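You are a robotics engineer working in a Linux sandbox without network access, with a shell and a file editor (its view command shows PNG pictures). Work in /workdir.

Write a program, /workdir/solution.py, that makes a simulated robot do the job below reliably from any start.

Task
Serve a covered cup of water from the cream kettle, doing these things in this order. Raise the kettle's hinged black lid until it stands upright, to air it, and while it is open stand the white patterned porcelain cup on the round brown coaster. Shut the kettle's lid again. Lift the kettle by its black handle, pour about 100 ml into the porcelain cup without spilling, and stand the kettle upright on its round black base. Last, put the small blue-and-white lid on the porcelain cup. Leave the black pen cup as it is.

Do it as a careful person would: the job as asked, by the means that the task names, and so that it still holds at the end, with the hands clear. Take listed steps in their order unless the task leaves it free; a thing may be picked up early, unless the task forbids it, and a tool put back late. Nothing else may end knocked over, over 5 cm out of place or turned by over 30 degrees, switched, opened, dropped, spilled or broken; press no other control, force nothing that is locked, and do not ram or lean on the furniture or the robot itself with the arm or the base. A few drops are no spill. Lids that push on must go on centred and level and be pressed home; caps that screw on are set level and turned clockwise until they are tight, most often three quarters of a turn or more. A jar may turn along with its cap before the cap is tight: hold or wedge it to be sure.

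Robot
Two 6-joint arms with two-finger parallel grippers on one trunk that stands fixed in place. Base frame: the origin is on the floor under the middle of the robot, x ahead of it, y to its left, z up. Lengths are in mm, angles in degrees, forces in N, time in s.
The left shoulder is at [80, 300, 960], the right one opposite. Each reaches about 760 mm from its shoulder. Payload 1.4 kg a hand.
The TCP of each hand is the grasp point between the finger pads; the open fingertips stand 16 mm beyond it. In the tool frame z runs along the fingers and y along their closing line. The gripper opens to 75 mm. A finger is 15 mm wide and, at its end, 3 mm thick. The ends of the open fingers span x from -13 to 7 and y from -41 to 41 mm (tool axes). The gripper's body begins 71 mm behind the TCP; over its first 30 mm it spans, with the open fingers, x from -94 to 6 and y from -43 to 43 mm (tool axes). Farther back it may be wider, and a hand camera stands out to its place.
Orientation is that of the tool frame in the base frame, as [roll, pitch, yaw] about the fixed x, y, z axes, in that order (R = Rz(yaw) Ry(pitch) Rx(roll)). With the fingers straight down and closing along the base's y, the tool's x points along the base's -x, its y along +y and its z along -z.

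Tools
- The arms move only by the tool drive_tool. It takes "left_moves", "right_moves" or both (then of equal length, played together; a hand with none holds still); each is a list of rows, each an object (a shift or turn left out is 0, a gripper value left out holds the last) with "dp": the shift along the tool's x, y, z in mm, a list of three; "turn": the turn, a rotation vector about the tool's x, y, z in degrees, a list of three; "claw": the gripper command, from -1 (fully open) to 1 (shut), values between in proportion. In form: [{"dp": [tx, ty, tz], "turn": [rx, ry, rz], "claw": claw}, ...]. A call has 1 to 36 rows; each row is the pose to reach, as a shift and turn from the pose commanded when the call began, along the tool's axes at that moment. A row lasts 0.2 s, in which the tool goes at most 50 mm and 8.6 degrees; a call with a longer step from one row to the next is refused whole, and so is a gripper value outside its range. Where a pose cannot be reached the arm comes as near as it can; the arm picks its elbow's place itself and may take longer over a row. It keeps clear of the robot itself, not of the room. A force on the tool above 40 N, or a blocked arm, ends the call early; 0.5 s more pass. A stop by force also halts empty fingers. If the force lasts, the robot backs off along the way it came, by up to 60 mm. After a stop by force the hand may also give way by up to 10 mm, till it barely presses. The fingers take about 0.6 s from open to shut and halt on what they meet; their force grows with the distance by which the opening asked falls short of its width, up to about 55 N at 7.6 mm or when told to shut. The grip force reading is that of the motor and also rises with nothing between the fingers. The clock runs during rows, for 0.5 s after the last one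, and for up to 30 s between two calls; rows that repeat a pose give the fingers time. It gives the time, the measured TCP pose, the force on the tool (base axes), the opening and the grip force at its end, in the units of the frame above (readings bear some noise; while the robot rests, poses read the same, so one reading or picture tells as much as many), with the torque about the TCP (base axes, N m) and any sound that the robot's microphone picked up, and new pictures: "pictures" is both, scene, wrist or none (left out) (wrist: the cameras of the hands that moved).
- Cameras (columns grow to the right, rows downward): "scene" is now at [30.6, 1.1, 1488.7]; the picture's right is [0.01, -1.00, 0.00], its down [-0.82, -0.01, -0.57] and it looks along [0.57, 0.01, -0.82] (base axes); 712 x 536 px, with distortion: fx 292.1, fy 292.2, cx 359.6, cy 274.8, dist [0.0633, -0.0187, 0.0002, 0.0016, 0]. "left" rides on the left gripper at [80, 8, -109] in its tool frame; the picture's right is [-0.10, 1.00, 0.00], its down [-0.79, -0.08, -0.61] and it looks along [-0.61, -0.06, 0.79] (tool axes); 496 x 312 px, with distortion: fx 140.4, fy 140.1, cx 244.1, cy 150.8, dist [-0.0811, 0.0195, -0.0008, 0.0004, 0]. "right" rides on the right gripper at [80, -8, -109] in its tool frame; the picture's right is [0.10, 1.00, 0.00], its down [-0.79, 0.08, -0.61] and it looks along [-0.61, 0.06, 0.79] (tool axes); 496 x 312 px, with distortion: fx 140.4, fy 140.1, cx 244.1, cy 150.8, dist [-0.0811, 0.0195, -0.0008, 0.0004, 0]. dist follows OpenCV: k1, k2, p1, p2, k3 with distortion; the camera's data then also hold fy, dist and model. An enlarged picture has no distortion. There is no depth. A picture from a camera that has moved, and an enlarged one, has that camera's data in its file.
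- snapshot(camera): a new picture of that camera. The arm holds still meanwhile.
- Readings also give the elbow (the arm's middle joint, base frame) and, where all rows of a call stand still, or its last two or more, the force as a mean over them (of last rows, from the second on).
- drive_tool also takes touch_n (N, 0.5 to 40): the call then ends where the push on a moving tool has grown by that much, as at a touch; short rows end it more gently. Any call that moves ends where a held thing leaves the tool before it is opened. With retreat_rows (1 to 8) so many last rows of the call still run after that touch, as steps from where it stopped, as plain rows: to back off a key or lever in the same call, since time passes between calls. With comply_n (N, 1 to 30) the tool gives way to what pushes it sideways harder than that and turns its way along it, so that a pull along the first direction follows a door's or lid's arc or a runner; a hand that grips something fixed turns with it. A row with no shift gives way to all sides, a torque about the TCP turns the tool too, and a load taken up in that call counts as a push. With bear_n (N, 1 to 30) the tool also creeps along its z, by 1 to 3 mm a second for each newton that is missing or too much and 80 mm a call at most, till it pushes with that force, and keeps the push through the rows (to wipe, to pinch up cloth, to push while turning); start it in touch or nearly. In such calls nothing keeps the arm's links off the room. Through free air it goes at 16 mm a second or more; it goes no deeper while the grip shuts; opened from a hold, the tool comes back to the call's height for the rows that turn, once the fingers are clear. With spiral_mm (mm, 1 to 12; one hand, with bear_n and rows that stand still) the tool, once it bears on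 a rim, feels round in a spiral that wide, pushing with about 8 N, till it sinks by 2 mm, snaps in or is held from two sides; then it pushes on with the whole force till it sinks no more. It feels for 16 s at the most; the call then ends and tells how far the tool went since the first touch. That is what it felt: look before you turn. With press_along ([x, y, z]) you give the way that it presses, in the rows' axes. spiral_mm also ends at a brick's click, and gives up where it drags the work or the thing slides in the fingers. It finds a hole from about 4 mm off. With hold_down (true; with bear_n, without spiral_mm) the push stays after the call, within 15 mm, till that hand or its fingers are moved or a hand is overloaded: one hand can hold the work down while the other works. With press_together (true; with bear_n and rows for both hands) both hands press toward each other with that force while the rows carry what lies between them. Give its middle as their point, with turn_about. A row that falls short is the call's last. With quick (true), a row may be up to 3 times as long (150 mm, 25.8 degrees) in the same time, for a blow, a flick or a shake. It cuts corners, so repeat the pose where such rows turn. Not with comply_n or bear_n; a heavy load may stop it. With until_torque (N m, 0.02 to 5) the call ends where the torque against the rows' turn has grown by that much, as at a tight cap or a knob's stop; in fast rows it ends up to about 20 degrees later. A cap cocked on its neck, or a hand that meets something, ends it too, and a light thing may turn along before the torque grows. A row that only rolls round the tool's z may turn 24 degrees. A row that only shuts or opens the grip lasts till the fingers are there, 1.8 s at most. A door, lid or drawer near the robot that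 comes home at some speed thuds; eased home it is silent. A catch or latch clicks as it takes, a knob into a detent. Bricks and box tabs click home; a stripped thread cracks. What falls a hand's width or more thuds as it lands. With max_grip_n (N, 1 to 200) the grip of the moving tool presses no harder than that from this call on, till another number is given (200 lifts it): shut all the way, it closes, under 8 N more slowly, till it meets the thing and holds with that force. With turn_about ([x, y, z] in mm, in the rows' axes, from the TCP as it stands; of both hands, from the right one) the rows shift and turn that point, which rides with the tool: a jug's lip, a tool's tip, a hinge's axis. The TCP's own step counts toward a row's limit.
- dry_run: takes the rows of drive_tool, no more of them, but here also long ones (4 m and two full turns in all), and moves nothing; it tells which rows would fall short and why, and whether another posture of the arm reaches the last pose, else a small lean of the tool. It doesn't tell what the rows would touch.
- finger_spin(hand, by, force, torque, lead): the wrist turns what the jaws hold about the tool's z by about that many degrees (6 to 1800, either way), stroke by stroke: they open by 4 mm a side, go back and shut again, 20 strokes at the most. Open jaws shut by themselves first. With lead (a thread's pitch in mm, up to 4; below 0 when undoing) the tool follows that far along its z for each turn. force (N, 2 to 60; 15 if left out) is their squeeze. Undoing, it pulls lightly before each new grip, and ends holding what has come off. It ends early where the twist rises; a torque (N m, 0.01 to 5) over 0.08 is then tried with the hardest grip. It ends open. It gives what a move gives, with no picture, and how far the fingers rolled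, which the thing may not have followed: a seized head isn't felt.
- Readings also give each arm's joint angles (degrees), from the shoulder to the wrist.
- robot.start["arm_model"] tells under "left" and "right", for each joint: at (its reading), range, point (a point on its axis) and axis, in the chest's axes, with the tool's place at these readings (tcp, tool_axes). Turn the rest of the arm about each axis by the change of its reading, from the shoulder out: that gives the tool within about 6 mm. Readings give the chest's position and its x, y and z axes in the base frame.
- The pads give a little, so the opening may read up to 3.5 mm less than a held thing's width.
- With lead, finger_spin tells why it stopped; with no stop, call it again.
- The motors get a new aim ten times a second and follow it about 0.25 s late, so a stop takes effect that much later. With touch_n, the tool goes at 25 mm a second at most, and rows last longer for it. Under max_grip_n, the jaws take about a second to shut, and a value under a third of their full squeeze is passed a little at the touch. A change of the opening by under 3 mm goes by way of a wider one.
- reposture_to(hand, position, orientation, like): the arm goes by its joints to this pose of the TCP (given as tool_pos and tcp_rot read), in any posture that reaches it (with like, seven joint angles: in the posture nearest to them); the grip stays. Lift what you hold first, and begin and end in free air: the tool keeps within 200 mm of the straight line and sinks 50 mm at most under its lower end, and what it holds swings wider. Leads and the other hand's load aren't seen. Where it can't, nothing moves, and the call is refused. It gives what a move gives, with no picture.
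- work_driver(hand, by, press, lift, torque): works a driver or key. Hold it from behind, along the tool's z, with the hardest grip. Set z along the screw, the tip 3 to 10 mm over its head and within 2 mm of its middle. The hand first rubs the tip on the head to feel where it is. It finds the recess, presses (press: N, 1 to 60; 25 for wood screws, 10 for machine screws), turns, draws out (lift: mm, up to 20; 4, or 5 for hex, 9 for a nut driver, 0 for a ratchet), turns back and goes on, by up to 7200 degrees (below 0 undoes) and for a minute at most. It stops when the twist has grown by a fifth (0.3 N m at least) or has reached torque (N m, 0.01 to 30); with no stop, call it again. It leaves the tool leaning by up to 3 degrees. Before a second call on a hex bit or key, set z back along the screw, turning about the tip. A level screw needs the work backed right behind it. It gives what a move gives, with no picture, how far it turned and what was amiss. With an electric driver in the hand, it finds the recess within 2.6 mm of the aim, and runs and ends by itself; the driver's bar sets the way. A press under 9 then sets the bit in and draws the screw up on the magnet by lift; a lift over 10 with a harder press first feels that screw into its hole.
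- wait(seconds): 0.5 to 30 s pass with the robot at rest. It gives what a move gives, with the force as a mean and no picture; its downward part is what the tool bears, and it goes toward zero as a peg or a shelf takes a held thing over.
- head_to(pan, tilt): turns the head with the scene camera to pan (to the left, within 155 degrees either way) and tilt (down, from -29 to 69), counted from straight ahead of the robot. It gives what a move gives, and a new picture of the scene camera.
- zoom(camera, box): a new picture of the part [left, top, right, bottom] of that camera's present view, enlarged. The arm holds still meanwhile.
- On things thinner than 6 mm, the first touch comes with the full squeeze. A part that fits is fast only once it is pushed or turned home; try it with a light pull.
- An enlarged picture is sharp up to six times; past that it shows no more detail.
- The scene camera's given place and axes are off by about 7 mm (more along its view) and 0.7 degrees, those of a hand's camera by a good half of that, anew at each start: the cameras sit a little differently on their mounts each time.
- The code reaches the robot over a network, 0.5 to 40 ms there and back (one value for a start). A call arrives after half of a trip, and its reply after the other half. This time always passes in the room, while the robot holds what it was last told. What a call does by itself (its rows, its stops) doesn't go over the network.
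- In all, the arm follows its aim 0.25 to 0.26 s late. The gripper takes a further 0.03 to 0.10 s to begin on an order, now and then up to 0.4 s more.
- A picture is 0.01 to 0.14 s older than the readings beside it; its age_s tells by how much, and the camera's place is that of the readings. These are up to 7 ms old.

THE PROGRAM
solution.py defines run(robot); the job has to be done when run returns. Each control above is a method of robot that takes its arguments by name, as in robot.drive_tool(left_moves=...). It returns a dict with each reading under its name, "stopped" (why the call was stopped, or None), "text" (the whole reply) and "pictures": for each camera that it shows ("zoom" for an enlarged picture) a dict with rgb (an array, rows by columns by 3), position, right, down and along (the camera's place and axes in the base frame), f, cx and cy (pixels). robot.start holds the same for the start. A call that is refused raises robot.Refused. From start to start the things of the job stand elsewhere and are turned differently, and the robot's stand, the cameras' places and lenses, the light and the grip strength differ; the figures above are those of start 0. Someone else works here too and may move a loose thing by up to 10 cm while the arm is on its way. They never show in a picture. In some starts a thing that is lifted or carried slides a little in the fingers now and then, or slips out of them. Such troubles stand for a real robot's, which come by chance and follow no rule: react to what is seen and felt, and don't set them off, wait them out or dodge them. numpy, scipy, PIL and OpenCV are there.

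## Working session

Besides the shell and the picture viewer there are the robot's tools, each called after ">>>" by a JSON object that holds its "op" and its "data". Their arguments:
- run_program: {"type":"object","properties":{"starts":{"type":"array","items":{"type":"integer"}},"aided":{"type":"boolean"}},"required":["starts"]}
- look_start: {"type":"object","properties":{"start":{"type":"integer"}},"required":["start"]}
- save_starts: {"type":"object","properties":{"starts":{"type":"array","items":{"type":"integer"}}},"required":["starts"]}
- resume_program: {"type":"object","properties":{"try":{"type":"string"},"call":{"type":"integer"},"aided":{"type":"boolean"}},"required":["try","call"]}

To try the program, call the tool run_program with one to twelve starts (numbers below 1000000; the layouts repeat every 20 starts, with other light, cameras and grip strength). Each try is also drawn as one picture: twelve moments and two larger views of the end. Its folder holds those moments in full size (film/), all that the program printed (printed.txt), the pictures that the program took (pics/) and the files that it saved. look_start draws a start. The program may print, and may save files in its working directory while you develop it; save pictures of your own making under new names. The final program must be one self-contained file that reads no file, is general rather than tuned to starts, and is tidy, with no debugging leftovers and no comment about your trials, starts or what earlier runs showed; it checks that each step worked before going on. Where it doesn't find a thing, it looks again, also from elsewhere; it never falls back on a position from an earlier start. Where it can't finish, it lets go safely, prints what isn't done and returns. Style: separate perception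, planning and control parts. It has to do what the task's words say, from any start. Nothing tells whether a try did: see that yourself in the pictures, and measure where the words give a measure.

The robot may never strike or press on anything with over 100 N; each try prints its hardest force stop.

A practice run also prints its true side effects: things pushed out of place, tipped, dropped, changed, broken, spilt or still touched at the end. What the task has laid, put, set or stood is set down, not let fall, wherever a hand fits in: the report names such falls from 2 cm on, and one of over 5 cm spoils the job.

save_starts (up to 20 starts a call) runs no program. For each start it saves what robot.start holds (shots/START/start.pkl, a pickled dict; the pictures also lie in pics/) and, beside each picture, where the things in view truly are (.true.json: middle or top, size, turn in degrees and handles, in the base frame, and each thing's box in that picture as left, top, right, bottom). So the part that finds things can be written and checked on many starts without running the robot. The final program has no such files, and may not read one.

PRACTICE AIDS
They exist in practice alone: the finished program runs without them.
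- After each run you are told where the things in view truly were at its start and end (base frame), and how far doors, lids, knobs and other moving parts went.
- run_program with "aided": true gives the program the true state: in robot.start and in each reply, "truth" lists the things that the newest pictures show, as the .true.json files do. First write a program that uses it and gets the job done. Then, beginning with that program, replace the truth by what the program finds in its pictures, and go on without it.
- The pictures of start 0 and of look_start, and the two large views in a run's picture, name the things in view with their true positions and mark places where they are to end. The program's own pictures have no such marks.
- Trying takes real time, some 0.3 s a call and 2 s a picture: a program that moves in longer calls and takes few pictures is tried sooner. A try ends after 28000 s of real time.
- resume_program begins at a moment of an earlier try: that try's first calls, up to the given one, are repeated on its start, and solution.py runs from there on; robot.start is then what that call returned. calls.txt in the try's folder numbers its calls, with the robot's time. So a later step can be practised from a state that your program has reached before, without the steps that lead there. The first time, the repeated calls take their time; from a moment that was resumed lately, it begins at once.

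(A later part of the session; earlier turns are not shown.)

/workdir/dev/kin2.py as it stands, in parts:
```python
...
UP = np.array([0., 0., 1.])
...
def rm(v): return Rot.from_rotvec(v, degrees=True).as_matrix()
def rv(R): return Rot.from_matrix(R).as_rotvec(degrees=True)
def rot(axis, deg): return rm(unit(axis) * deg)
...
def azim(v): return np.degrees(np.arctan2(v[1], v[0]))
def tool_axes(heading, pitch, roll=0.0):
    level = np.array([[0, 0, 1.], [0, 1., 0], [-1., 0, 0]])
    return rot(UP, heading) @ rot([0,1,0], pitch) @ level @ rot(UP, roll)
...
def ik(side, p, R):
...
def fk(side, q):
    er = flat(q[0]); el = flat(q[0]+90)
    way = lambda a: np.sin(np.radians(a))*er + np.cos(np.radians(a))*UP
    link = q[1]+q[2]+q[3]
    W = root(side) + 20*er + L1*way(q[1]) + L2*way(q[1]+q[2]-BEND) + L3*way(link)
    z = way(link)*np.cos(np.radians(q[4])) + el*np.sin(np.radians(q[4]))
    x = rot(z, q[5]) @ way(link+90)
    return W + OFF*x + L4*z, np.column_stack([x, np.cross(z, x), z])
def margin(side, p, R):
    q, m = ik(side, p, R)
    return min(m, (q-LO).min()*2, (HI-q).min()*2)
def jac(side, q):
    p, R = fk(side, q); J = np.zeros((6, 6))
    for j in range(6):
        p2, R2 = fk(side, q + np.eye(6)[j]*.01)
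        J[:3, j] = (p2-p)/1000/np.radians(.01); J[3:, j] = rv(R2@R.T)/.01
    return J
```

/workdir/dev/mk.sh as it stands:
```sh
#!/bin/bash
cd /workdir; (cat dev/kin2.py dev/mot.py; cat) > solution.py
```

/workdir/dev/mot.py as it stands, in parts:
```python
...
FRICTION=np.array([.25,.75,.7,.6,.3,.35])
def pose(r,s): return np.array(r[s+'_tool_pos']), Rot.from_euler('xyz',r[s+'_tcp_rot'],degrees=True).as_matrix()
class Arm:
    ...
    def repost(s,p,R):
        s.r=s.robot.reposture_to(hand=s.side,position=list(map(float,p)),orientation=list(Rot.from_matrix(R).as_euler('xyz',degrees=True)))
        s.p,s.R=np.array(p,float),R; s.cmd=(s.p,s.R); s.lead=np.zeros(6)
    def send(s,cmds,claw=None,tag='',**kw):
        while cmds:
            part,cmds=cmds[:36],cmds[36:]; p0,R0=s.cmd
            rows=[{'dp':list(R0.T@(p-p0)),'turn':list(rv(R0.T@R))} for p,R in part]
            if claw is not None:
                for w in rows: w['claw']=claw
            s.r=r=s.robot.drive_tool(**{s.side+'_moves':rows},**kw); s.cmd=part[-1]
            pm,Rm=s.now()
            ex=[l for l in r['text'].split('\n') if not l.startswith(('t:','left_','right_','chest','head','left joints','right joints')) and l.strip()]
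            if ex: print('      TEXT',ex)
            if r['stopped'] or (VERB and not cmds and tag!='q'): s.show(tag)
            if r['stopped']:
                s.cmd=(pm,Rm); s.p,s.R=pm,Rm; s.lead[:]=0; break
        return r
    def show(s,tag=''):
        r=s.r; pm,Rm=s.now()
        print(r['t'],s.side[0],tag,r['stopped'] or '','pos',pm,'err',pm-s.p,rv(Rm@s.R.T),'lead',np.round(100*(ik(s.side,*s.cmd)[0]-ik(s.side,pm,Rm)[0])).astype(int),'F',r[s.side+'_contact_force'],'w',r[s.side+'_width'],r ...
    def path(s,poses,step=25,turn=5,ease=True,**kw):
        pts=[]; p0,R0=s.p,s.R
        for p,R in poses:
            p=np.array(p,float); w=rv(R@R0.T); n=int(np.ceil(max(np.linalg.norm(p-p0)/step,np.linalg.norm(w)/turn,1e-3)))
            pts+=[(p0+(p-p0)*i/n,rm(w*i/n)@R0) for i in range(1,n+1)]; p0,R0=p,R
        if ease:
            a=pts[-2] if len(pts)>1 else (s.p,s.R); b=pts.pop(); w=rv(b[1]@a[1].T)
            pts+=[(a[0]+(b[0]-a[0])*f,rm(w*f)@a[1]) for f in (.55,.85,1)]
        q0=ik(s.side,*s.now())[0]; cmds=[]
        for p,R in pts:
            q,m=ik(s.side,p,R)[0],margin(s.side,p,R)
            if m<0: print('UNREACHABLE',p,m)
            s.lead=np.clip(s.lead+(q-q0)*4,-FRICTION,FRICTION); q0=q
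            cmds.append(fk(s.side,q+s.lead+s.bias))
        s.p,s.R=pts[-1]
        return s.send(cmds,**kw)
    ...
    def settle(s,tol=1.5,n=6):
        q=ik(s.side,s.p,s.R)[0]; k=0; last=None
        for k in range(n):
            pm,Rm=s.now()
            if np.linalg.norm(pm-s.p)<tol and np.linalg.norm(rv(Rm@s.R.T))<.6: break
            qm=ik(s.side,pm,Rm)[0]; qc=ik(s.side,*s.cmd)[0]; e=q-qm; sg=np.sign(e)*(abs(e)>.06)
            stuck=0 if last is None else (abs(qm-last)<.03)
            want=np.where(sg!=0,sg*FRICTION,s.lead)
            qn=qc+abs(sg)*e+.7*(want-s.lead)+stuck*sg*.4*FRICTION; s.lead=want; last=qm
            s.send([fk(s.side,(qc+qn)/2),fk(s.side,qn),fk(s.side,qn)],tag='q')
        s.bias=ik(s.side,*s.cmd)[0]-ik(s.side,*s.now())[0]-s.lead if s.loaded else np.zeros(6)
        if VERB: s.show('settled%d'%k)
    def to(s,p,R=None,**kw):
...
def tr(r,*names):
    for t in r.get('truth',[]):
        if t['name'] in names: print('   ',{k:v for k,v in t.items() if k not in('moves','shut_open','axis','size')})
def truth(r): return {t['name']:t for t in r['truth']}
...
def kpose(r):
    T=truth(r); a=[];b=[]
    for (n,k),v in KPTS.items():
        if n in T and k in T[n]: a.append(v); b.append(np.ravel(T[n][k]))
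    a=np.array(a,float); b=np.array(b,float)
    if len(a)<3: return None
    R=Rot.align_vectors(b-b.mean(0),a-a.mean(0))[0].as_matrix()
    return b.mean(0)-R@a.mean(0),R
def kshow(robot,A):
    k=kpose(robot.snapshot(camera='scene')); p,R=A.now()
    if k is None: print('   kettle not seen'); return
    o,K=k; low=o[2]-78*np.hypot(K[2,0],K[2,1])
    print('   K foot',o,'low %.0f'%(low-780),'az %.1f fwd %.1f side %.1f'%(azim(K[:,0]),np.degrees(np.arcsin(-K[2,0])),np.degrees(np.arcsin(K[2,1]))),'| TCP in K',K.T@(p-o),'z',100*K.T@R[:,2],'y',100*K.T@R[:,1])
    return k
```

View /workdir/pics/m.png

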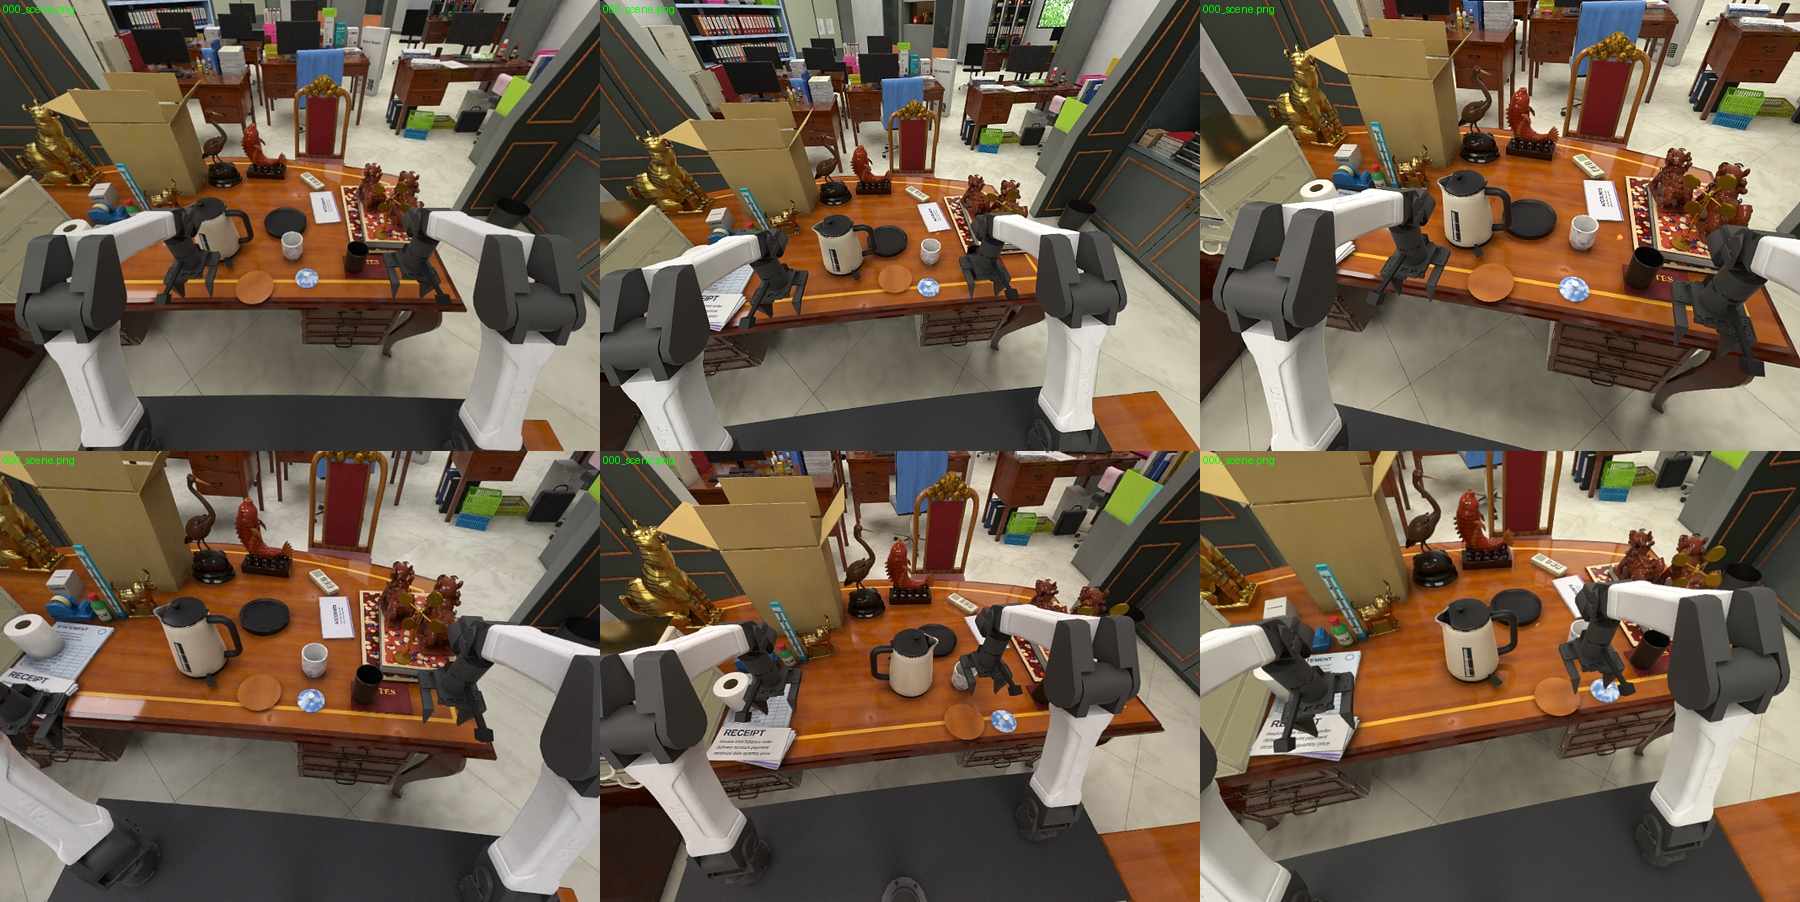

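```bash
cd /workdir && sed -n 14,26p runs/009_start0/calls.txt && cat > dev/mot2.py <<'E'
VERB=True
np.set_printoptions(precision=1,suppress=True,linewidth=200)
FRICTION=np.array([.25,.75,.7,.6,.3,.35])
STIFF=np.array([80,80,80,10,10,10.])
def pose(r,s): return np.array(r[s+'_tool_pos']), Rot.from_euler('xyz',r[s+'_tcp_rot'],degrees=True).as_matrix()
def extra(r): return [l for l in r['text'].split('\n') if not l.startswith(('t:','left_','right_','chest','head','left joints','right joints','stops so')) and l.strip()]
class Arm:
    def __init__(s,robot,side):
        s.robot=robot; s.side=side; s.r=robot.start; s.p,s.R=pose(s.r,side); s.cmd=(s.p,s.R)
        s.way=np.zeros(6); s.trim=np.zeros(6); s.W=0; s.com=np.zeros(3)
    def now(s): return pose(s.r,s.side)
    def q(s): return ik(s.side,*s.now())[0]
    def sag(s,q):
        if not s.W: return np.zeros(6)
        R=fk(s.side,q)[1]; F=s.W*UP
        return np.degrees(jac(s.side,q).T@np.r_[F,np.cross(R@s.com/1000,F)]/STIFF)
    def fric(s,q): return FRICTION+.05*abs(s.sag(q))
    def aim(s,q): return fk(s.side,q+s.sag(q)+s.way*s.fric(q)+s.trim)
    def jump(s,c):
        s.r=s.robot.reposture_to(hand=s.side,position=list(map(float,c[0])),orientation=list(Rot.from_matrix(c[1]).as_euler('xyz',degrees=True))); s.cmd=c
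        if extra(s.r): print('      TEXT',extra(s.r))
    def repost(s,p,R):
        s.p,s.R=np.array(p,float),R; s.way[:]=0; s.trim[:]=0; s.jump((s.p,s.R))
    def send(s,cmds,claw=None,tag='',**kw):
        if s.W>5 and claw is None:
            for c in cmds: s.jump(c)
            if VERB and tag!='q': s.show(tag)
            return s.r
        while cmds:
            part,cmds=cmds[:36],cmds[36:]; p0,R0=s.cmd
            rows=[{'dp':list(R0.T@(p-p0)),'turn':list(rv(R0.T@R))} for p,R in part]
            if claw is not None:
                for w in rows: w['claw']=claw
            s.r=r=s.robot.drive_tool(**{s.side+'_moves':rows},**kw); s.cmd=part[-1]
            if extra(r): print('      TEXT',extra(r))
            if r['stopped'] or (VERB and not cmds and tag!='q'): s.show(tag)
            if r['stopped']:
                s.cmd=s.now(); s.p,s.R=s.now(); s.way[:]=0; break
        return r
    def show(s,tag=''):
        r=s.r; pm,Rm=s.now()
        print(r['t'],s.side[0],tag,r['stopped'] or '','pos',pm,'err',pm-s.p,rv(Rm@s.R.T),'dq',np.round(100*(ik(s.side,*s.cmd)[0]-s.q()-s.sag(s.q()))).astype(int),'F',r[s.side+'_contact_force'],'w',r[s.side+'_width'],r.get('sound',''))
    def path(s,poses,step=25,turn=5,ease=True,**kw):
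        pts=[]; p0,R0=s.p,s.R
        for p,R in poses:
            p=np.array(p,float); w=rv(R@R0.T); n=int(np.ceil(max(np.linalg.norm(p-p0)/step,np.linalg.norm(w)/turn,1e-3)))
            pts+=[(p0+(p-p0)*i/n,rm(w*i/n)@R0) for i in range(1,n+1)]; p0,R0=p,R
        if ease:
            a=pts[-2] if len(pts)>1 else (s.p,s.R); b=pts.pop(); w=rv(b[1]@a[1].T)
            pts+=[(a[0]+(b[0]-a[0])*f,rm(w*f)@a[1]) for f in (.55,.85,1)]
        q0=ik(s.side,s.p,s.R)[0]; cmds=[]
        for p,R in pts:
            q,m=ik(s.side,p,R)[0],margin(s.side,p,R)
            if m<0: print('UNREACHABLE',p,m)
            s.way=np.clip(s.way+(q-q0)*4/FRICTION,-1,1); q0=q
            cmds.append(s.aim(q))
        s.p,s.R=pts[-1]
        return s.send(cmds,**kw)
    def go(s,p,R=None,**kw): return s.path([(p,s.R if R is None else R)],**kw)
    def grip(s,w,n=1,**kw): return s.send([s.cmd]*n,claw=1-2*w/75,tag='grip',**kw)
    def settle(s,tol=1.5,ang=.6,n=6):
        q=ik(s.side,s.p,s.R)[0]; k=0; last=None
        for k in range(n):
            pm,Rm=s.now()
            if np.linalg.norm(pm-s.p)<tol and np.linalg.norm(rv(Rm@s.R.T))<ang: break
            qm=s.q(); qc=ik(s.side,*s.cmd)[0]; e=q-qm; sg=np.sign(e)*(abs(e)>.06); f=s.fric(q)
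            stuck=0 if last is None else (abs(qm-last)<.03)
            want=np.where(sg!=0,sg,s.way)
            qn=qc+abs(sg)*e+(.7*(want-s.way)+stuck*sg*.4)*f; s.way=want; last=qm
            s.send([fk(s.side,(qc+qn)/2),fk(s.side,qn)]+[fk(s.side,qn)]*(s.W<5),tag='q')
        qm=s.q(); s.trim=ik(s.side,*s.cmd)[0]-qm-s.sag(qm)-s.way*s.fric(qm) if s.W else np.zeros(6)
        if VERB: s.show('settled%d'%k)
    def to(s,p,R=None,**kw):
        s.go(p,R,**kw); s.settle()
    def load(s,W,n=4):
        q=ik(s.side,s.p,s.R)[0]; W0=s.W; t0=s.trim.copy()
        for f in np.linspace(0,1,n+1)[1:]:
            s.W=W0+(W-W0)*f; s.trim=t0*(1-f); s.jump(s.aim(q))
        if VERB: s.show('load%g'%W)
def proj(p,X):
    d=np.array(X,float)-p['position']
    x,y,z=d@p['right'],d@p['down'],d@p['along']
    x/=z;y/=z
    k=p.get('dist',np.zeros(5)); r=x*x+y*y; g=1+k[0]*r+k[1]*r*r
    return p['cx']+p['f']*x*g,p['cy']+p['f']*y*g
def zoom(robot,cam,pic,X,h):
    u,v=proj(pic,X)
    return robot.zoom(camera=cam,box=[int(u-h*1.33),int(v-h),int(u+h*1.33),int(v+h)])
def tr(r,*names):
    for t in r.get('truth',[]):
        if t['name'] in names: print('   ',{k:v for k,v in t.items() if k not in('moves','shut_open','axis','size')})
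def truth(r): return {t['name']:t for t in r['truth']}
E
sed -n '/^KPTS/,$p' dev/mot.py >> dev/mot2.py; sed -i 's/dev\/mot.py/dev\/mot2.py/' dev/mk.sh
dev/mk.sh <<'E'
def run(robot):
    A=Arm(robot,'right')
    A.repost([520,-60,1000],tool_axes(5,5,45))
    o=np.array([710,70,780.]); K=rot(UP,90)
    R=tool_axes(8,0,90); g=o+K@[-79,0,172]
    A.grip(46)
    A.to(g-70*R[:,2],R); A.to(g); kshow(robot,A)
    A.grip(0,max_grip_n=200); o2,K2=kshow(robot,A)
    A.com=R.T@(o+K@[-8,0,70]-g)
    A.load(9); kshow(robot,A)
    A.W=11; A.go(g+[0,0,25],step=10,ease=False); kshow(robot,A); A.settle(3,1); kshow(robot,A)
    A.go(g+[-30,30,120],step=15); kshow(robot,A); A.settle(3,1); kshow(robot,A)
    r=robot.snapshot(camera='scene'); zoom(robot,'scene',r['pictures']['scene'],A.p,70)
E
```

```text
14 25.5 s drive_tool
15 27.6 s drive_tool
16 29.3 s drive_tool
17 31.9 s drive_tool
18 34.2 s drive_tool
19 34.2 s zoom
20 36.1 s drive_tool
21 37.2 s drive_tool
22 38.3 s drive_tool
23 39.4 s drive_tool
24 40.5 s drive_tool
25 41.6 s drive_tool
26 42.8 s drive_tool
```

>>> {"op": "resume_program", "data": {"try": "009_start0", "call": 17, "aided": true}}

```text
start 0: the program ran to its end; ended at 65 s after 46 calls; force stops 0; side effects: kettle tipped; kettle is still touched; picture: runs/019_start0/film.png
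truly, at the start (base frame, mm): kettle lid middle [711.0, 67.0, 979.0], turned to -0.0 degrees (shut 0.0, open 82.0); porcelain cup middle [737.0, -275.0, 823.0], turned -134.0 degrees; coaster middle [529.0, -86.0, 784.0], turned 170.0 degrees; kettle middle [710.0, 39.0, 878.0], turned -90.0 degrees; kettle base top [800.0, -110.0, 797.0], turned 90.0 degrees; cup lid middle [564.0, -292.0, 796.0], turned 179.0 degrees; pen cup middle [615.0, -435.0, 836.0], turned -90.0 degrees; receipt pad middle [548.0, 513.0, 798.0], turned -98.0 degrees; envelope middle [550.0, 511.0, 794.0], turned -105.0 degrees; envelope middle [551.0, 509.0, 790.0], turned -110.0 degrees; notebook middle [615.0, -485.0, 783.0], turned -90.0 degrees; kettle switch middle [613.0, 15.0, 802.0], turned to -0.0 degrees (shut 0.0, open 14.0); paper stack middle [684.0, 515.0, 784.0], turned -93.0 degrees; tissue roll middle [705.0, 562.0, 839.0], turned -90.0 degrees; brass windmill middle [735.0, -550.0, 921.0], turned -125.0 degrees; windmill rotor middle [722.0, -541.0, 1011.0], turned to 0.0 degrees (shut 0.0, open 360.0)
truly, at the end (base frame, mm): kettle lid middle [667.0, 107.0, 990.0], turned to -0.0 degrees (shut 0.0, open 82.0); porcelain cup middle [527.0, -82.0, 830.0], turned -115.0 degrees; coaster middle [511.0, -67.0, 784.0], turned 168.0 degrees; kettle middle [679.0, 6.0, 962.0], turned -82.0 degrees; cup lid middle [564.0, -292.0, 796.0], turned 179.0 degrees; kettle switch middle [593.0, -83.0, 945.0], turned to -0.0 degrees (shut 0.0, open 14.0); kettle base middle [800.0, -110.0, 791.0], turned -90.0 degrees; receipt pad middle [548.0, 513.0, 798.0], turned -98.0 degrees; envelope middle [550.0, 511.0, 794.0], turned -105.0 degrees; envelope middle [551.0, 509.0,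 790.0], turned -110.0 degrees
truly, parts that move: kettle lid turns from 0 (shut) to 82 (open) degrees: -0 at the start, -0 to -0 on the way, -0 at the end; kettle switch turns from 0 (shut) to 14 (open) degrees: -0 at the start, -0 to -0 on the way, -0 at the end; windmill rotor turns from 0 (shut) to 360 (open) degrees: 0 at the start, 0 to 0 on the way, 0 at the end
33.8 r grip  pos [ 521.6  -60.5 1000.9] err [ 1.6 -0.5  0.9] [-0.3 -0.  -0.2] dq [  8  -8  44 -37  17  30] F [0.4, 0.9, 0.4] w 45.9 
36.7 r   pos [640.3 -19.1 954.2] err [-0.4 -0.4  2.2] [ 0.5 -0.5 -0. ] dq [-23  72 -85  22  29  16] F [-4.0, -0.9, 1.4] w 45.9 
42.3 r settled5  pos [640.  -18.  952.4] err [-0.7  0.7  0.4] [ 0.  -0.1  0. ] dq [ -3   6  29 -13  -9 -43] F [-1.5, -0.7, 0.5] w 45.9 
43.8 r   pos [710.2  -8.1 953.4] err [0.2 0.9 1.4] [ 0.  -0.1  0. ] dq [-33  76 -46  45  38 -32] F [-7.7, -2.9, 2.1] w 45.9 
44.9 r settled1  pos [710.1  -8.5 951.5] err [ 0.1  0.5 -0.5] [-0.1 -0.   0. ] dq [-37  63  65 -40  42 -25] F [-1.8, 0.3, 2.2] w 45.9 
   K foot [710.  70. 780.] low 0 az 90.0 fwd -0.0 side 0.0 | TCP in K [-78.5  -0.1 171.5] z [ 13.9 -99.    0. ] y [  0.2   0.  100. ]
46.3 r grip  pos [710.3  -8.7 955.9] err [0.3 0.3 3.9] [-1.9 -1.8  0.1] dq [-30  54  72 118  19 219] F [-3.0, 0.5, 2.6] w 23.8 
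   K foot [710.1  70.  780.4] low 0 az 90.0 fwd -0.2 side -0.0 | TCP in K [-78.2  -0.3 175.8] z [ 14.2 -99.    2.5] y [ 3.6  3.1 99.9]
49.3 r load9  pos [710.7 -10.9 962.1] err [ 0.7 -1.9 10.1] [-0.6 -2.5 -0.1] dq [ -5 107  89 128  28 105] F [9.6, 3.5, -9.0] w 23.8 
   K foot [711.1  70.  781.5] low 0 az 89.6 fwd -1.0 side 0.0 | TCP in K [-77.7  -0.1 182. ] z [ 14.6 -98.9   3.9] y [ 2.7  4.4 99.9]
51.5 r   pos [711.  -12.  967.5] err [ 1.  -3.  -9.5] [-1.   0.6 -0.2] dq [   2 -170   -7  148   20    9] F [2.5, 0.7, -14.9] w 23.8 
   K foot [703.2  67.1 782.9] low -0 az 91.2 fwd -0.5 side 2.1 | TCP in K [-77.6   0.6 185.4] z [ 11.5 -99.3   2.3] y [ 2.6  2.7 99.9]
54.4 r settled2  pos [710.   -9.1 974.8] err [ 0.  -0.1 -2.2] [0.1 0.4 0.1] dq [  -9 -198  -90 -199   13  -87] F [-6.1, -2.0, -13.9] w 23.8 
   K foot [701.   74.1 791.8] low 8 az 91.6 fwd -1.5 side 2.1 | TCP in K [-78.5   0.1 185.3] z [ 11.2 -99.3   2.6] y [ 2.4  2.9 99.9]
61.0 r   pos [ 679.2   20.9 1082.1] err [-0.8 -0.1 10.1] [ 5.  -0.3 -0.1] dq [  30 -167  -87  205  -13 -591] F [0.7, -0.1, -14.3] w 27.9 
   K foot [688.3 -46.1 885.3] low 42 az 97.0 fwd 54.2 side -0.4 | TCP in K [-120.1   -0.9  170. ] z [  -0.5 -100.     1.1] y [-85.8   1.1  51.3]
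65.3 r settled3  pos [ 678.9   22.5 1073.5] err [-1.1  1.5  1.5] [ 0.  -0.1  0.2] dq [  11   48   65  242   25 -663] F [2.5, 1.3, -8.7] w 27.9 
   K foot [687.2 -61.2 885.2] low 38 az 98.3 fwd 59.2 side 0.4 | TCP in K [-118.8   -1.3  168.6] z [  -0.2 -100.     1.5] y [-85.9   0.9  51.2]
```

```bash
cd /workdir && python3 - <<'E'
s=open('solution.py').read()
i=s.index("    A.go(g+[-30,30,120],step=15)")
s=s[:i]+"""    for i in range(1,9):
        A.go(g+[0,0,25]+np.array([-30,30,95])*i/8,step=15,ease=False); kshow(robot,A); print(A.r['right_finger_force'],A.r['right_torque'])
        if i in (1,4): r=robot.snapshot(camera='right'); zoom(robot,'right',r['pictures']['right'],A.p,45)
"""
open('solution.py','w').write(s)
E
```

```text
(no output)
```

>>> {"op": "resume_program", "data": {"try": "009_start0", "call": 17, "aided": true}}

```text
start 0: the program ran to its end; ended at 62 s after 49 calls; force stops 0; side effects: kettle is still touched; picture: runs/020_start0/film.png
truly, at the start (base frame, mm): kettle lid middle [711.0, 67.0, 979.0], turned to -0.0 degrees (shut 0.0, open 82.0); porcelain cup middle [737.0, -275.0, 823.0], turned -134.0 degrees; coaster middle [529.0, -86.0, 784.0], turned 170.0 degrees; kettle middle [710.0, 39.0, 878.0], turned -90.0 degrees; kettle base top [800.0, -110.0, 797.0], turned 90.0 degrees; cup lid middle [564.0, -292.0, 796.0], turned 179.0 degrees; pen cup middle [615.0, -435.0, 836.0], turned -90.0 degrees; receipt pad middle [548.0, 513.0, 798.0], turned -98.0 degrees; envelope middle [550.0, 511.0, 794.0], turned -105.0 degrees; envelope middle [551.0, 509.0, 790.0], turned -110.0 degrees; notebook middle [615.0, -485.0, 783.0], turned -90.0 degrees; kettle switch middle [613.0, 15.0, 802.0], turned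 to -0.0 degrees (shut 0.0, open 14.0); paper stack middle [684.0, 515.0, 784.0], turned -93.0 degrees; tissue roll middle [705.0, 562.0, 839.0], turned -90.0 degrees; brass windmill middle [735.0, -550.0, 921.0], turned -125.0 degrees; windmill rotor middle [722.0, -541.0, 1011.0], turned to 0.0 degrees (shut 0.0, open 360.0)
truly, at the end (base frame, mm): kettle lid middle [679.0, 100.0, 1077.0], turned to -0.0 degrees (shut 0.0, open 82.0); porcelain cup middle [527.0, -82.0, 830.0], turned -115.0 degrees; coaster middle [511.0, -67.0, 784.0], turned 168.0 degrees; kettle middle [674.0, 72.0, 976.0], turned -89.0 degrees; cup lid middle [564.0, -292.0, 796.0], turned 179.0 degrees; kettle switch middle [575.0, 46.0, 905.0], turned to -0.0 degrees (shut 0.0, open 14.0); kettle base middle [800.0, -110.0, 791.0], turned -90.0 degrees; receipt pad middle [548.0, 513.0, 798.0], turned -98.0 degrees; envelope middle [550.0, 511.0, 794.0], turned -105.0 degrees; envelope middle [551.0, 509.0, 790.0], turned -110.0 degrees; wide desk drawer middle [713.0, 165.0, 667.0], slid to 0.0 (shut 0.0, open 320.0); bull figurine middle [917.0, 334.0, 862.0], turned -80.0 degrees
truly, parts that move: kettle lid turns from 0 (shut) to 82 (open) degrees: -0 at the start, -0 to -0 on the way, -0 at the end; kettle switch turns from 0 (shut) to 14 (open) degrees: -0 at the start, -0 to -0 on the way, -0 at the end; windmill rotor turns from 0 (shut) to 360 (open) degrees: 0 at the start, 0 to 0 on the way, 0 at the end; wide desk drawer slides from 0 (shut) to 320 (open) mm: 0 at the start, 0 to 0 on the way, 0 at the end
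92.7] low 10 az 91.4 fwd -1.2 side 1.6 | TCP in K [-81.2  -0.8 185.6] z [ 11.7 -99.3   2.8] y [ 2.2  3.  99.9]
56.9 r   pos [705.3  -5.1 980.4] err [-1.   0.2 -8.5] [-0.8  1.6 -0.1] dq [  39 -182   57  -51  -14  -44] F [15.5, 6.8, -16.0] w 23.8 
   K foot [693.6  74.2 794.9] low 10 az 91.1 fwd -0.3 side 3.5 | TCP in K [-78.5   1.3 186.2] z [ 11.8 -99.3   3.1] y [ 1.9  3.4 99.9]
55.2 [-0.7, 0.01, -0.01]
57.7 r   pos [700.7   0.5 989.7] err [ -1.8   2.  -11. ] [-0.9  1.7  0.2] dq [  27 -205   48  -34  -32  -37] F [8.1, 4.3, -15.9] w 23.8 
   K foot [688.6  79.8 804.3] low 19 az 91.6 fwd -0.5 side 3.6 | TCP in K [-78.    1.8 186.3] z [ 11.5 -99.3   3. ] y [ 2.4  3.3 99.9]
54.9 [-0.69, -0.14, 0.0]
58.4 r   pos [ 696.7    3.8 1003.9] err [-2.   1.5 -8.7] [-0.8  1.5  0.3] dq [  33 -178   33  -22  -47  -43] F [7.8, 3.6, -15.5] w 23.8 
   K foot [685.9  83.6 818.8] low 35 az 91.3 fwd -0.4 side 3.1 | TCP in K [-78.8   1.2 185.8] z [ 12.2 -99.2   2.6] y [ 2.   2.8 99.9]
55.3 [-0.66, -0.12, -0.02]
59.2 r   pos [ 692.3    8.7 1011.9] err [ -2.7   2.7 -12.6] [-1.1  1.9  0.3] dq [  19 -198   19  -38  -34  -36] F [-1.3, -1.0, -13.0] w 23.8 
   K foot [680.4  87.8 827. ] low 42 az 91.3 fwd -0.2 side 3.5 | TCP in K [-78.6   1.3 185.4] z [ 12.2 -99.2   2.6] y [ 2.2  2.9 99.9]
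54.6 [-0.66, -0.08, -0.01]
59.9 r   pos [ 688.9   11.2 1026.1] err [ -2.4   1.4 -10.3] [-1.   1.8  0.2] dq [  29 -173  -39  -50  -34  -46] F [4.9, 1.7, -16.0] w 23.8 
   K foot [676.4  90.3 840.3] low 55 az 91.5 fwd -0.1 side 3.6 | TCP in K [-79.1   1.4 186.2] z [ 11.5 -99.3   3. ] y [ 1.8  3.2 99.9]
54.6 [-0.62, -0.16, 0.01]
60.7 r   pos [ 685.7   15.4 1039.7] err [-1.8  1.9 -8.5] [-0.8  1.4  0.1] dq [  24 -186 -133  -15  -16  -46] F [6.9, 3.0, -16.2] w 23.8 
   K foot [674.9  95.6 853.8] low 70 az 91.3 fwd -0.4 side 3.1 | TCP in K [-79.2   1.2 186.6] z [ 11.9 -99.3   2.7] y [ 2.   3.  99.9]
54.7 [-0.65, -0.1, 0.02]
61.4 r   pos [ 681.8   20.6 1052.5] err [-2.   3.4 -7.6] [-0.9  1.3  0.3] dq [  16 -192 -108  -24  -27  -32] F [9.0, 3.7, -15.6] w 23.8 
   K foot [670.9 100.4 866.7] low 82 az 91.2 fwd -0.2 side 3.1 | TCP in K [-79.3   1.1 186.3] z [ 12.2 -99.2   3. ] y [ 1.9  3.2 99.9]
55.2 [-0.6, 0.02, 0.04]
62.2 r   pos [ 678.9   23.5 1063.8] err [-1.1  2.5 -8.2] [-0.9  1.2  0.2] dq [  25 -207 -104   -1  -25  -30] F [-7.4, -7.0, -15.2] w 23.8 
   K foot [668.7 103.6 878.6] low 95 az 91.2 fwd -0.1 side 2.9 | TCP in K [-79.9   1.  185.5] z [ 12.1 -99.2   2.8] y [ 1.7  3.  99.9]
55.3 [-0.65, -0.12, 0.08]
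```

```bash
cd /workdir && tail -18 runs/019_start0/calls.txt; ls runs/019_start0/film; python3 - <<'E'
from PIL import Image
import glob
fs=sorted(glob.glob('runs/019_start0/film/*.png'))[-6:]
ims=[Image.open(f).crop((230,120,470,300)).resize((600,450),Image.LANCZOS) for f in fs]
W=Image.new('RGB',(1800,900))
for i,m in enumerate(ims): W.paste(m,(i%3*600,i//3*450))
W.save('pics/m.png')
E
```

```text
46 55.9 s reposture_to
47 56.6 s reposture_to
48 57.4 s reposture_to
49 58.1 s reposture_to
50 58.8 s reposture_to
51 59.6 s reposture_to
52 60.3 s reposture_to
53 61.0 s reposture_to
54 61.0 s snapshot
55 61.7 s reposture_to
56 62.5 s reposture_to
57 63.2 s reposture_to
58 63.9 s reposture_to
59 64.6 s reposture_to
60 65.3 s reposture_to
61 65.3 s snapshot
62 65.3 s snapshot
63 65.4 s zoom
00_0s.png
01_13s.png
02_19s.png
03_32s.png
04_38s.png
05_45s.png
06_46s.png
07_52s.png
08_54s.png
09_61s.png
10_65s.png
11_65s.png
```

View /workdir/pics/m.png

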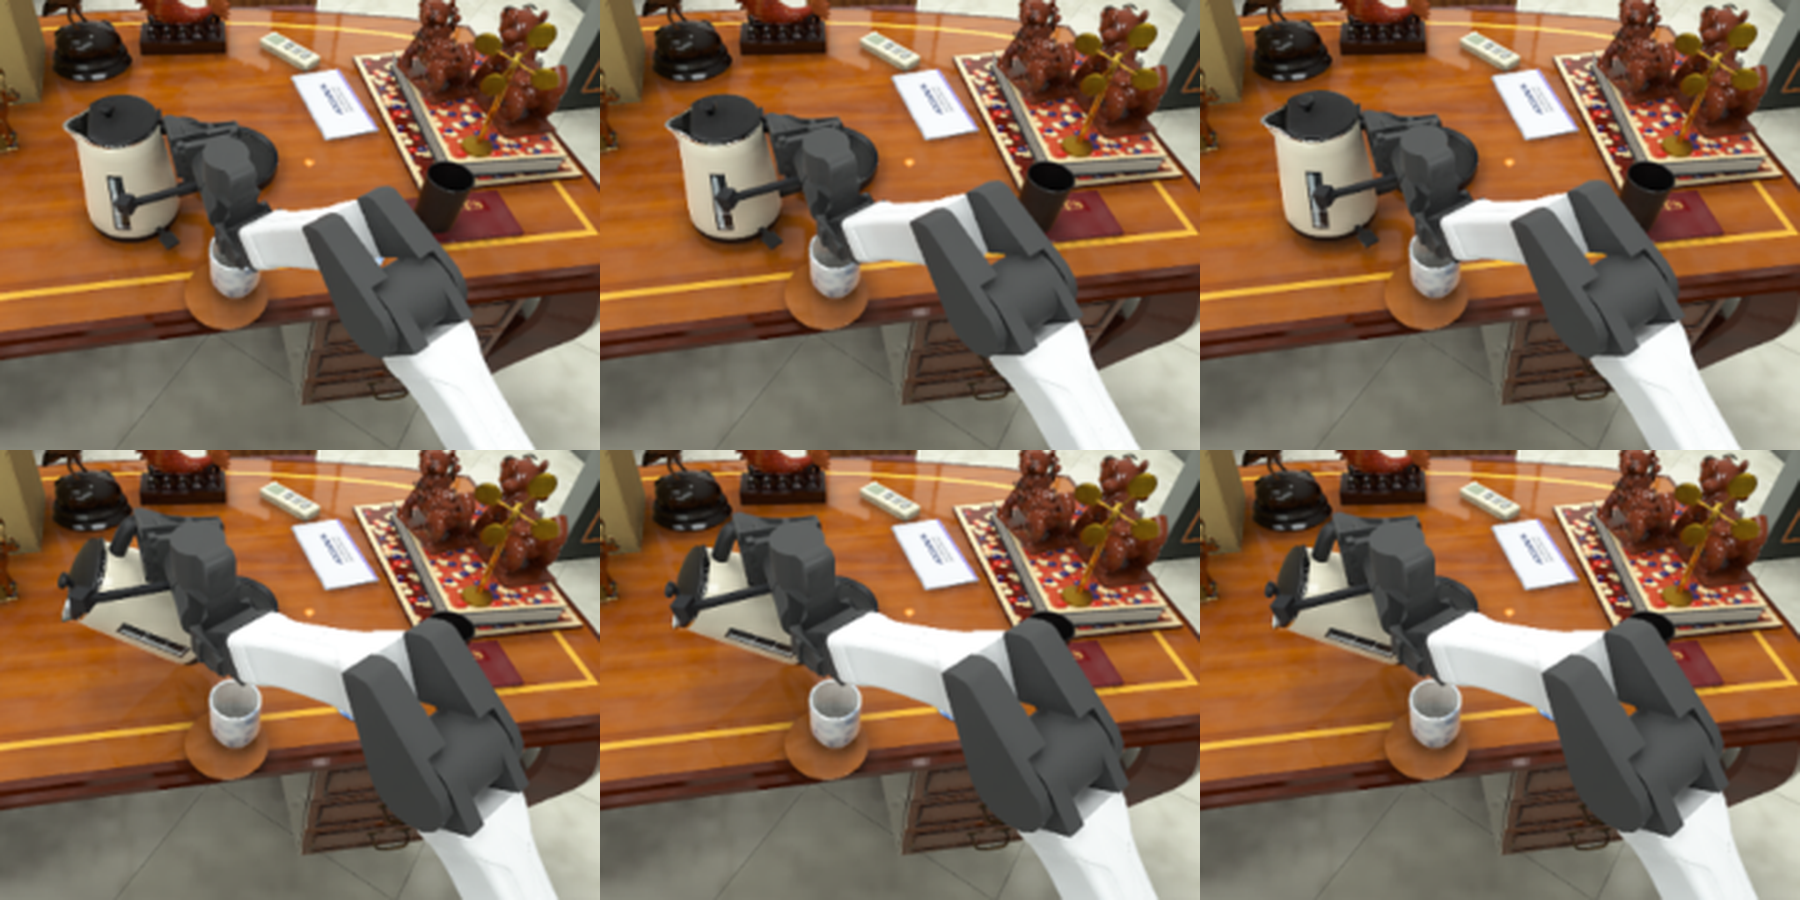

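```bash
cd /workdir && cp runs/019_start0/solution.py solution.py && python3 - <<'E'
s=open('solution.py').read()
s=s.replace("        if extra(s.r): print('      TEXT',extra(s.r))","        if s.W>10: print('   j',s.r['t'],s.now()[0],s.r['right_width'],s.r['right_finger_force'],s.r['right_torque'],s.r['right_joint angles'][-1],extra(s.r))")
s=s.replace("VERB=True","VERB=False")
open('solution.py','w').write(s)
E
```

```text
(no output)
```

>>> {"op": "resume_program", "data": {"try": "009_start0", "call": 17, "aided": true}}

```text
start 0: the program ran to its end; ended at 59 s after 41 calls; force stops 0; side effects: kettle is still touched; kettle does not stay where it was left; picture: runs/021_start0/film.png
truly, at the start (base frame, mm): kettle lid middle [711.0, 67.0, 979.0], turned to -0.0 degrees (shut 0.0, open 82.0); porcelain cup middle [737.0, -275.0, 823.0], turned -134.0 degrees; coaster middle [529.0, -86.0, 784.0], turned 170.0 degrees; kettle middle [710.0, 39.0, 878.0], turned -90.0 degrees; kettle base top [800.0, -110.0, 797.0], turned 90.0 degrees; cup lid middle [564.0, -292.0, 796.0], turned 179.0 degrees; pen cup middle [615.0, -435.0, 836.0], turned -90.0 degrees; receipt pad middle [548.0, 513.0, 798.0], turned -98.0 degrees; envelope middle [550.0, 511.0, 794.0], turned -105.0 degrees; envelope middle [551.0, 509.0, 790.0], turned -110.0 degrees; notebook middle [615.0, -485.0, 783.0], turned -90.0 degrees; kettle switch middle [613.0, 15.0, 802.0], turned to -0.0 degrees (shut 0.0, open 14.0); paper stack middle [684.0, 515.0, 784.0], turned -93.0 degrees; tissue roll middle [705.0, 562.0, 839.0], turned -90.0 degrees; brass windmill middle [735.0, -550.0, 921.0], turned -125.0 degrees; windmill rotor middle [722.0, -541.0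, 1011.0], turned to 0.0 degrees (shut 0.0, open 360.0)
truly, at the end (base frame, mm): kettle lid middle [678.0, 97.0, 1091.0], turned to -0.0 degrees (shut 0.0, open 82.0); porcelain cup middle [527.0, -82.0, 830.0], turned -115.0 degrees; coaster middle [511.0, -67.0, 784.0], turned 168.0 degrees; kettle middle [675.0, 72.0, 990.0], turned -89.0 degrees; cup lid middle [564.0, -292.0, 796.0], turned 179.0 degrees; kettle switch middle [577.0, 48.0, 916.0], turned to 0.0 degrees (shut 0.0, open 14.0); kettle base middle [800.0, -110.0, 791.0], turned -90.0 degrees; receipt pad middle [548.0, 513.0, 798.0], turned -98.0 degrees; envelope middle [550.0, 511.0, 794.0], turned -105.0 degrees; envelope middle [551.0, 509.0, 790.0], turned -110.0 degrees; wide desk drawer middle [713.0, 165.0, 667.0], slid to 0.0 (shut 0.0, open 320.0)
truly, parts that move: kettle lid turns from 0 (shut) to 82 (open) degrees: -0 at the start, -0 to -0 on the way, -0 at the end; kettle switch turns from 0 (shut) to 14 (open) degrees: -0 at the start, -0 to -0 on the way, 0 at the end; windmill rotor turns from 0 (shut) to 360 (open) degrees: 0 at the start, 0 to 0 on the way, 0 at the end; wide desk drawer slides from 0 (shut) to 320 (open) mm: 0 at the start, 0 to 0 on the way, 0 at the end
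   K foot [710.  70. 780.] low 0 az 90.0 fwd -0.0 side 0.0 | TCP in K [-78.5  -0.7 172.7] z [ 13.9 -99.    0.2] y [ -0.4   0.1 100. ]
   K foot [710.2  69.7 780.4] low 0 az 89.9 fwd -0.2 side -0.0 | TCP in K [-77.7  -1.1 176.1] z [ 14.2 -99.    2. ] y [ 3.6  2.5 99.9]
   K foot [711.3  70.3 782.3] low -0 az 89.2 fwd -1.6 side 0.7 | TCP in K [-77.6  -0.6 181.4] z [ 14.4 -98.9   3.8] y [ 2.6  4.2 99.9]
   j 44.0 [712.8 -12.2 964.7] 23.8 54.7 [-0.83, -0.06, -0.02] 90.3 []
   j 44.7 [713.1 -12.7 966.3] 23.8 54.5 [-0.69, -0.22, -0.06] 90.4 []
   j 45.4 [713.  -12.6 968. ] 23.8 55.1 [-0.69, -0.16, -0.02] 90.4 []
   K foot [703.3  68.6 784.2] low -0 az 90.0 fwd -1.2 side 3.0 | TCP in K [-77.2   0.1 185.8] z [ 13.1 -99.1   3.2] y [ 2.2  3.5 99.9]
   j 46.2 [711.6 -10.2 969.8] 23.8 55.4 [-0.64, -0.05, -0.01] 90.4 []
   j 46.9 [707.9  -6.7 972.8] 23.8 54.9 [-0.68, 0.2, 0.0] 90.2 []
   j 47.6 [709.   -8.7 972.2] 23.8 55.2 [-0.77, 0.15, -0.01] 90.0 []
   j 48.3 [709.7  -9.7 973.9] 23.8 55.3 [-0.72, 0.16, -0.01] 90.0 []
   j 49.0 [709.8  -9.7 973.9] 23.8 54.9 [-0.67, 0.07, 0.01] 90.0 []
   j 49.8 [709.9  -9.7 974.8] 23.8 55.2 [-0.72, 0.2, -0.01] 89.8 []
   K foot [701.3  72.5 791.6] low 8 az 90.9 fwd -1.2 side 2.1 | TCP in K [-78.7  -0.7 184.9] z [ 12.4 -99.2   3. ] y [ 2.6  3.3 99.9]
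   j 50.6 [704.4  -4.5 985.7] 23.8 54.9 [-0.66, -0.06, -0.01] 89.9 []
   j 51.3 [ 699.3    1.7 1007.8] 23.8 54.9 [-0.63, -0.15, 0.04] 89.8 []
   j 52.0 [ 695.3    5.  1017. ] 23.8 55.2 [-0.72, -0.08, -0.04] 89.9 []
   j 52.8 [ 690.    10.3 1031.8] 23.8 55.0 [-0.66, -0.08, 0.0] 89.8 []
   j 53.5 [ 687.    12.6 1044.3] 23.8 54.8 [-0.66, 0.08, 0.01] 89.8 []
   j 54.2 [ 682.3   18.7 1060.2] 23.8 54.7 [-0.61, -0.1, 0.03] 90.0 []
   j 54.9 [ 680.5   19.9 1067.3] 23.8 54.8 [-0.64, -0.08, 0.0] 90.0 []
   j 55.7 [ 679.2   21.5 1073.1] 23.8 55.1 [-0.58, -0.1, 0.0] 90.0 []
   j 56.4 [ 678.3   21.9 1075.9] 23.8 54.7 [-0.58, -0.16, -0.04] 90.0 []
   K foot [671.1 103.5 890.8] low 108 az 90.9 fwd -0.9 side 2.2 | TCP in K [-78.9   1.1 186.4] z [ 12.6 -99.2   3. ] y [ 1.7  3.3 99.9]
   j 57.1 [ 678.9   21.1 1075.4] 23.8 54.9 [-0.73, 0.16, -0.04] 90.0 []
   j 57.8 [ 679.3   20.6 1079. ] 23.8 54.7 [-0.61, 0.01, 0.02] 89.9 []
   j 58.5 [ 679.5   20.4 1078.6] 23.8 55.3 [-0.73, -0.12, -0.02] 90.1 []
   j 59.3 [ 679.1   20.9 1074.5] 23.8 54.9 [-0.73, -0.06, -0.03] 90.1 []
   K foot [671.6 105.5 892.9] low 110 az 91.0 fwd -1.4 side 1.7 | TCP in K [-80.3  -0.5 183.7] z [ 12.8 -99.1   2.7] y [ 2.2  3.  99.9]
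```

```bash
cd /workdir && dev/mk.sh <<'E'
def run(robot):
    global VERB
    VERB=False
    A=Arm(robot,'right')
    A.repost([480,-60,1000],tool_axes(5,5,45))
    for name,tcp,depth,pitch,roll in (('top',(-79,0,172),0,0,90),('topdeep',(-75,0,172),6,0,90),('bar',(-125,0,115),0,15,3),('bardeep',(-125,0,108),15,15,3)):
        for force in (36,24,15):
            o,K=kpose(robot.snapshot(camera='scene')); az=azim(K[:,0]); K=rot(UP,az)
            R=tool_axes(az-90,pitch,roll); g=o+K@tcp+depth*R[:,2]
            A.grip(46); A.go(g-60*R[:,2],R); A.to(g)
            A.grip(0,3,max_grip_n=force); A.grip(0,3)
            A.com=R.T@(o+K@[-14,0,70]-g); print(name,force,A.r['right_width'],A.r['right_finger_force'])
            A.load(11.5); A.go(g+[0,0,50],step=12,ease=False); A.go(g+[0,0,50],ease=False); kshow(robot,A); print('   ',A.r['right_width'],A.r['right_torque'])
            A.go(g+[0,0,5],step=12,ease=False); A.load(0); A.grip(46); A.go(g-60*R[:,2])
E
```

```text
(no output)
```

>>> {"op": "run_program", "data": {"starts": [0], "aided": true}}

```text
start 0: the program crashed; ended at 29 s after 32 calls; force stops 0; side effects: none; picture: runs/022_start0/film.png
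truly, at the start (base frame, mm): kettle lid middle [711.0, 67.0, 979.0], turned to -0.0 degrees (shut 0.0, open 82.0); porcelain cup middle [737.0, -275.0, 823.0], turned -134.0 degrees; coaster middle [529.0, -86.0, 784.0], turned 170.0 degrees; kettle middle [710.0, 39.0, 878.0], turned -90.0 degrees; kettle base top [800.0, -110.0, 797.0], turned 90.0 degrees; cup lid middle [564.0, -292.0, 796.0], turned 179.0 degrees; pen cup middle [615.0, -435.0, 836.0], turned -90.0 degrees; receipt pad middle [548.0, 513.0, 798.0], turned -98.0 degrees; envelope middle [550.0, 511.0, 794.0], turned -105.0 degrees; envelope middle [551.0, 509.0, 790.0], turned -110.0 degrees; notebook middle [615.0, -485.0, 783.0], turned -90.0 degrees; kettle switch middle [613.0, 15.0, 802.0], turned to -0.0 degrees (shut 0.0, open 14.0); paper stack middle [684.0, 515.0, 784.0], turned -93.0 degrees; tissue roll middle [705.0, 562.0, 839.0], turned -90.0 degrees; brass windmill middle [735.0, -550.0, 921.0], turned -125.0 degrees; windmill rotor middle [722.0, -541.0, 1011.0], turned to 0.0 degrees (shut 0.0, open 360.0)
truly, at the end (base frame, mm): kettle lid middle [708.0, 68.0, 979.0], turned to -0.0 degrees (shut 0.0, open 82.0); porcelain cup middle [737.0, -275.0, 823.0], turned -134.0 degrees; coaster middle [529.0, -86.0, 784.0], turned 170.0 degrees; kettle middle [708.0, 40.0, 878.0], turned -89.0 degrees; kettle base top [800.0, -110.0, 797.0], turned 90.0 degrees; cup lid middle [564.0, -292.0, 796.0], turned 179.0 degrees; kettle switch middle [612.0, 13.0, 802.0], turned to 0.0 degrees (shut 0.0, open 14.0); kettle base middle [800.0, -110.0, 791.0], turned -90.0 degrees; receipt pad middle [548.0, 513.0, 798.0], turned -98.0 degrees; envelope middle [550.0, 511.0, 794.0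], turned -105.0 degrees; envelope middle [551.0, 509.0, 790.0], turned -110.0 degrees; paper stack middle [684.0, 515.0, 784.0], turned -93.0 degrees; tissue roll middle [705.0, 562.0, 839.0], turned -90.0 degrees; bull figurine middle [917.0, 334.0, 862.0], turned -80.0 degrees
truly, parts that move: kettle lid turns from 0 (shut) to 82 (open) degrees: -0 at the start, -0 to -0 on the way, -0 at the end; kettle switch turns from 0 (shut) to 14 (open) degrees: -0 at the start, -0 to -0 on the way, 0 at the end; windmill rotor turns from 0 (shut) to 360 (open) degrees: 0 at the start, 0 to 0 on the way, 0 at the end
top 36 24.6 30.9
   K foot [701.4  68.6 804.8] low 22 az 91.8 fwd 0.6 side 1.9 | TCP in K [-80.7  -1.3 186. ] z [  -3.  -100.     0.8] y [ -1.    0.8 100. ]
    24.6 [-0.62, -0.08, 0.04]
Traceback (most recent call last):
  File "solution.py", line 161, in run
    A.grip(46); A.go(g-60*R[:,2],R); A.to(g)
                                     ~~~~^^^
  File "solution.py", line 118, in to
    s.go(p,R,**kw); s.settle()
                    ~~~~~~~~^^
  File "solution.py", line 114, in settle
    s.send([fk(s.side,(qc+qn)/2),fk(s.side,qn)]+[fk(s.side,qn)]*(s.W<5),tag='q')
                                                ~~~~~~~~~~~~~~~^^~~~~~~
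TypeError: can't multiply sequence by non-int of type 'numpy.bool'
```

```bash
cd /workdir && sed -i 's/\*(s.W<5)/*int(s.W<5)/' dev/mot2.py solution.py
```

```text
(no output)
```

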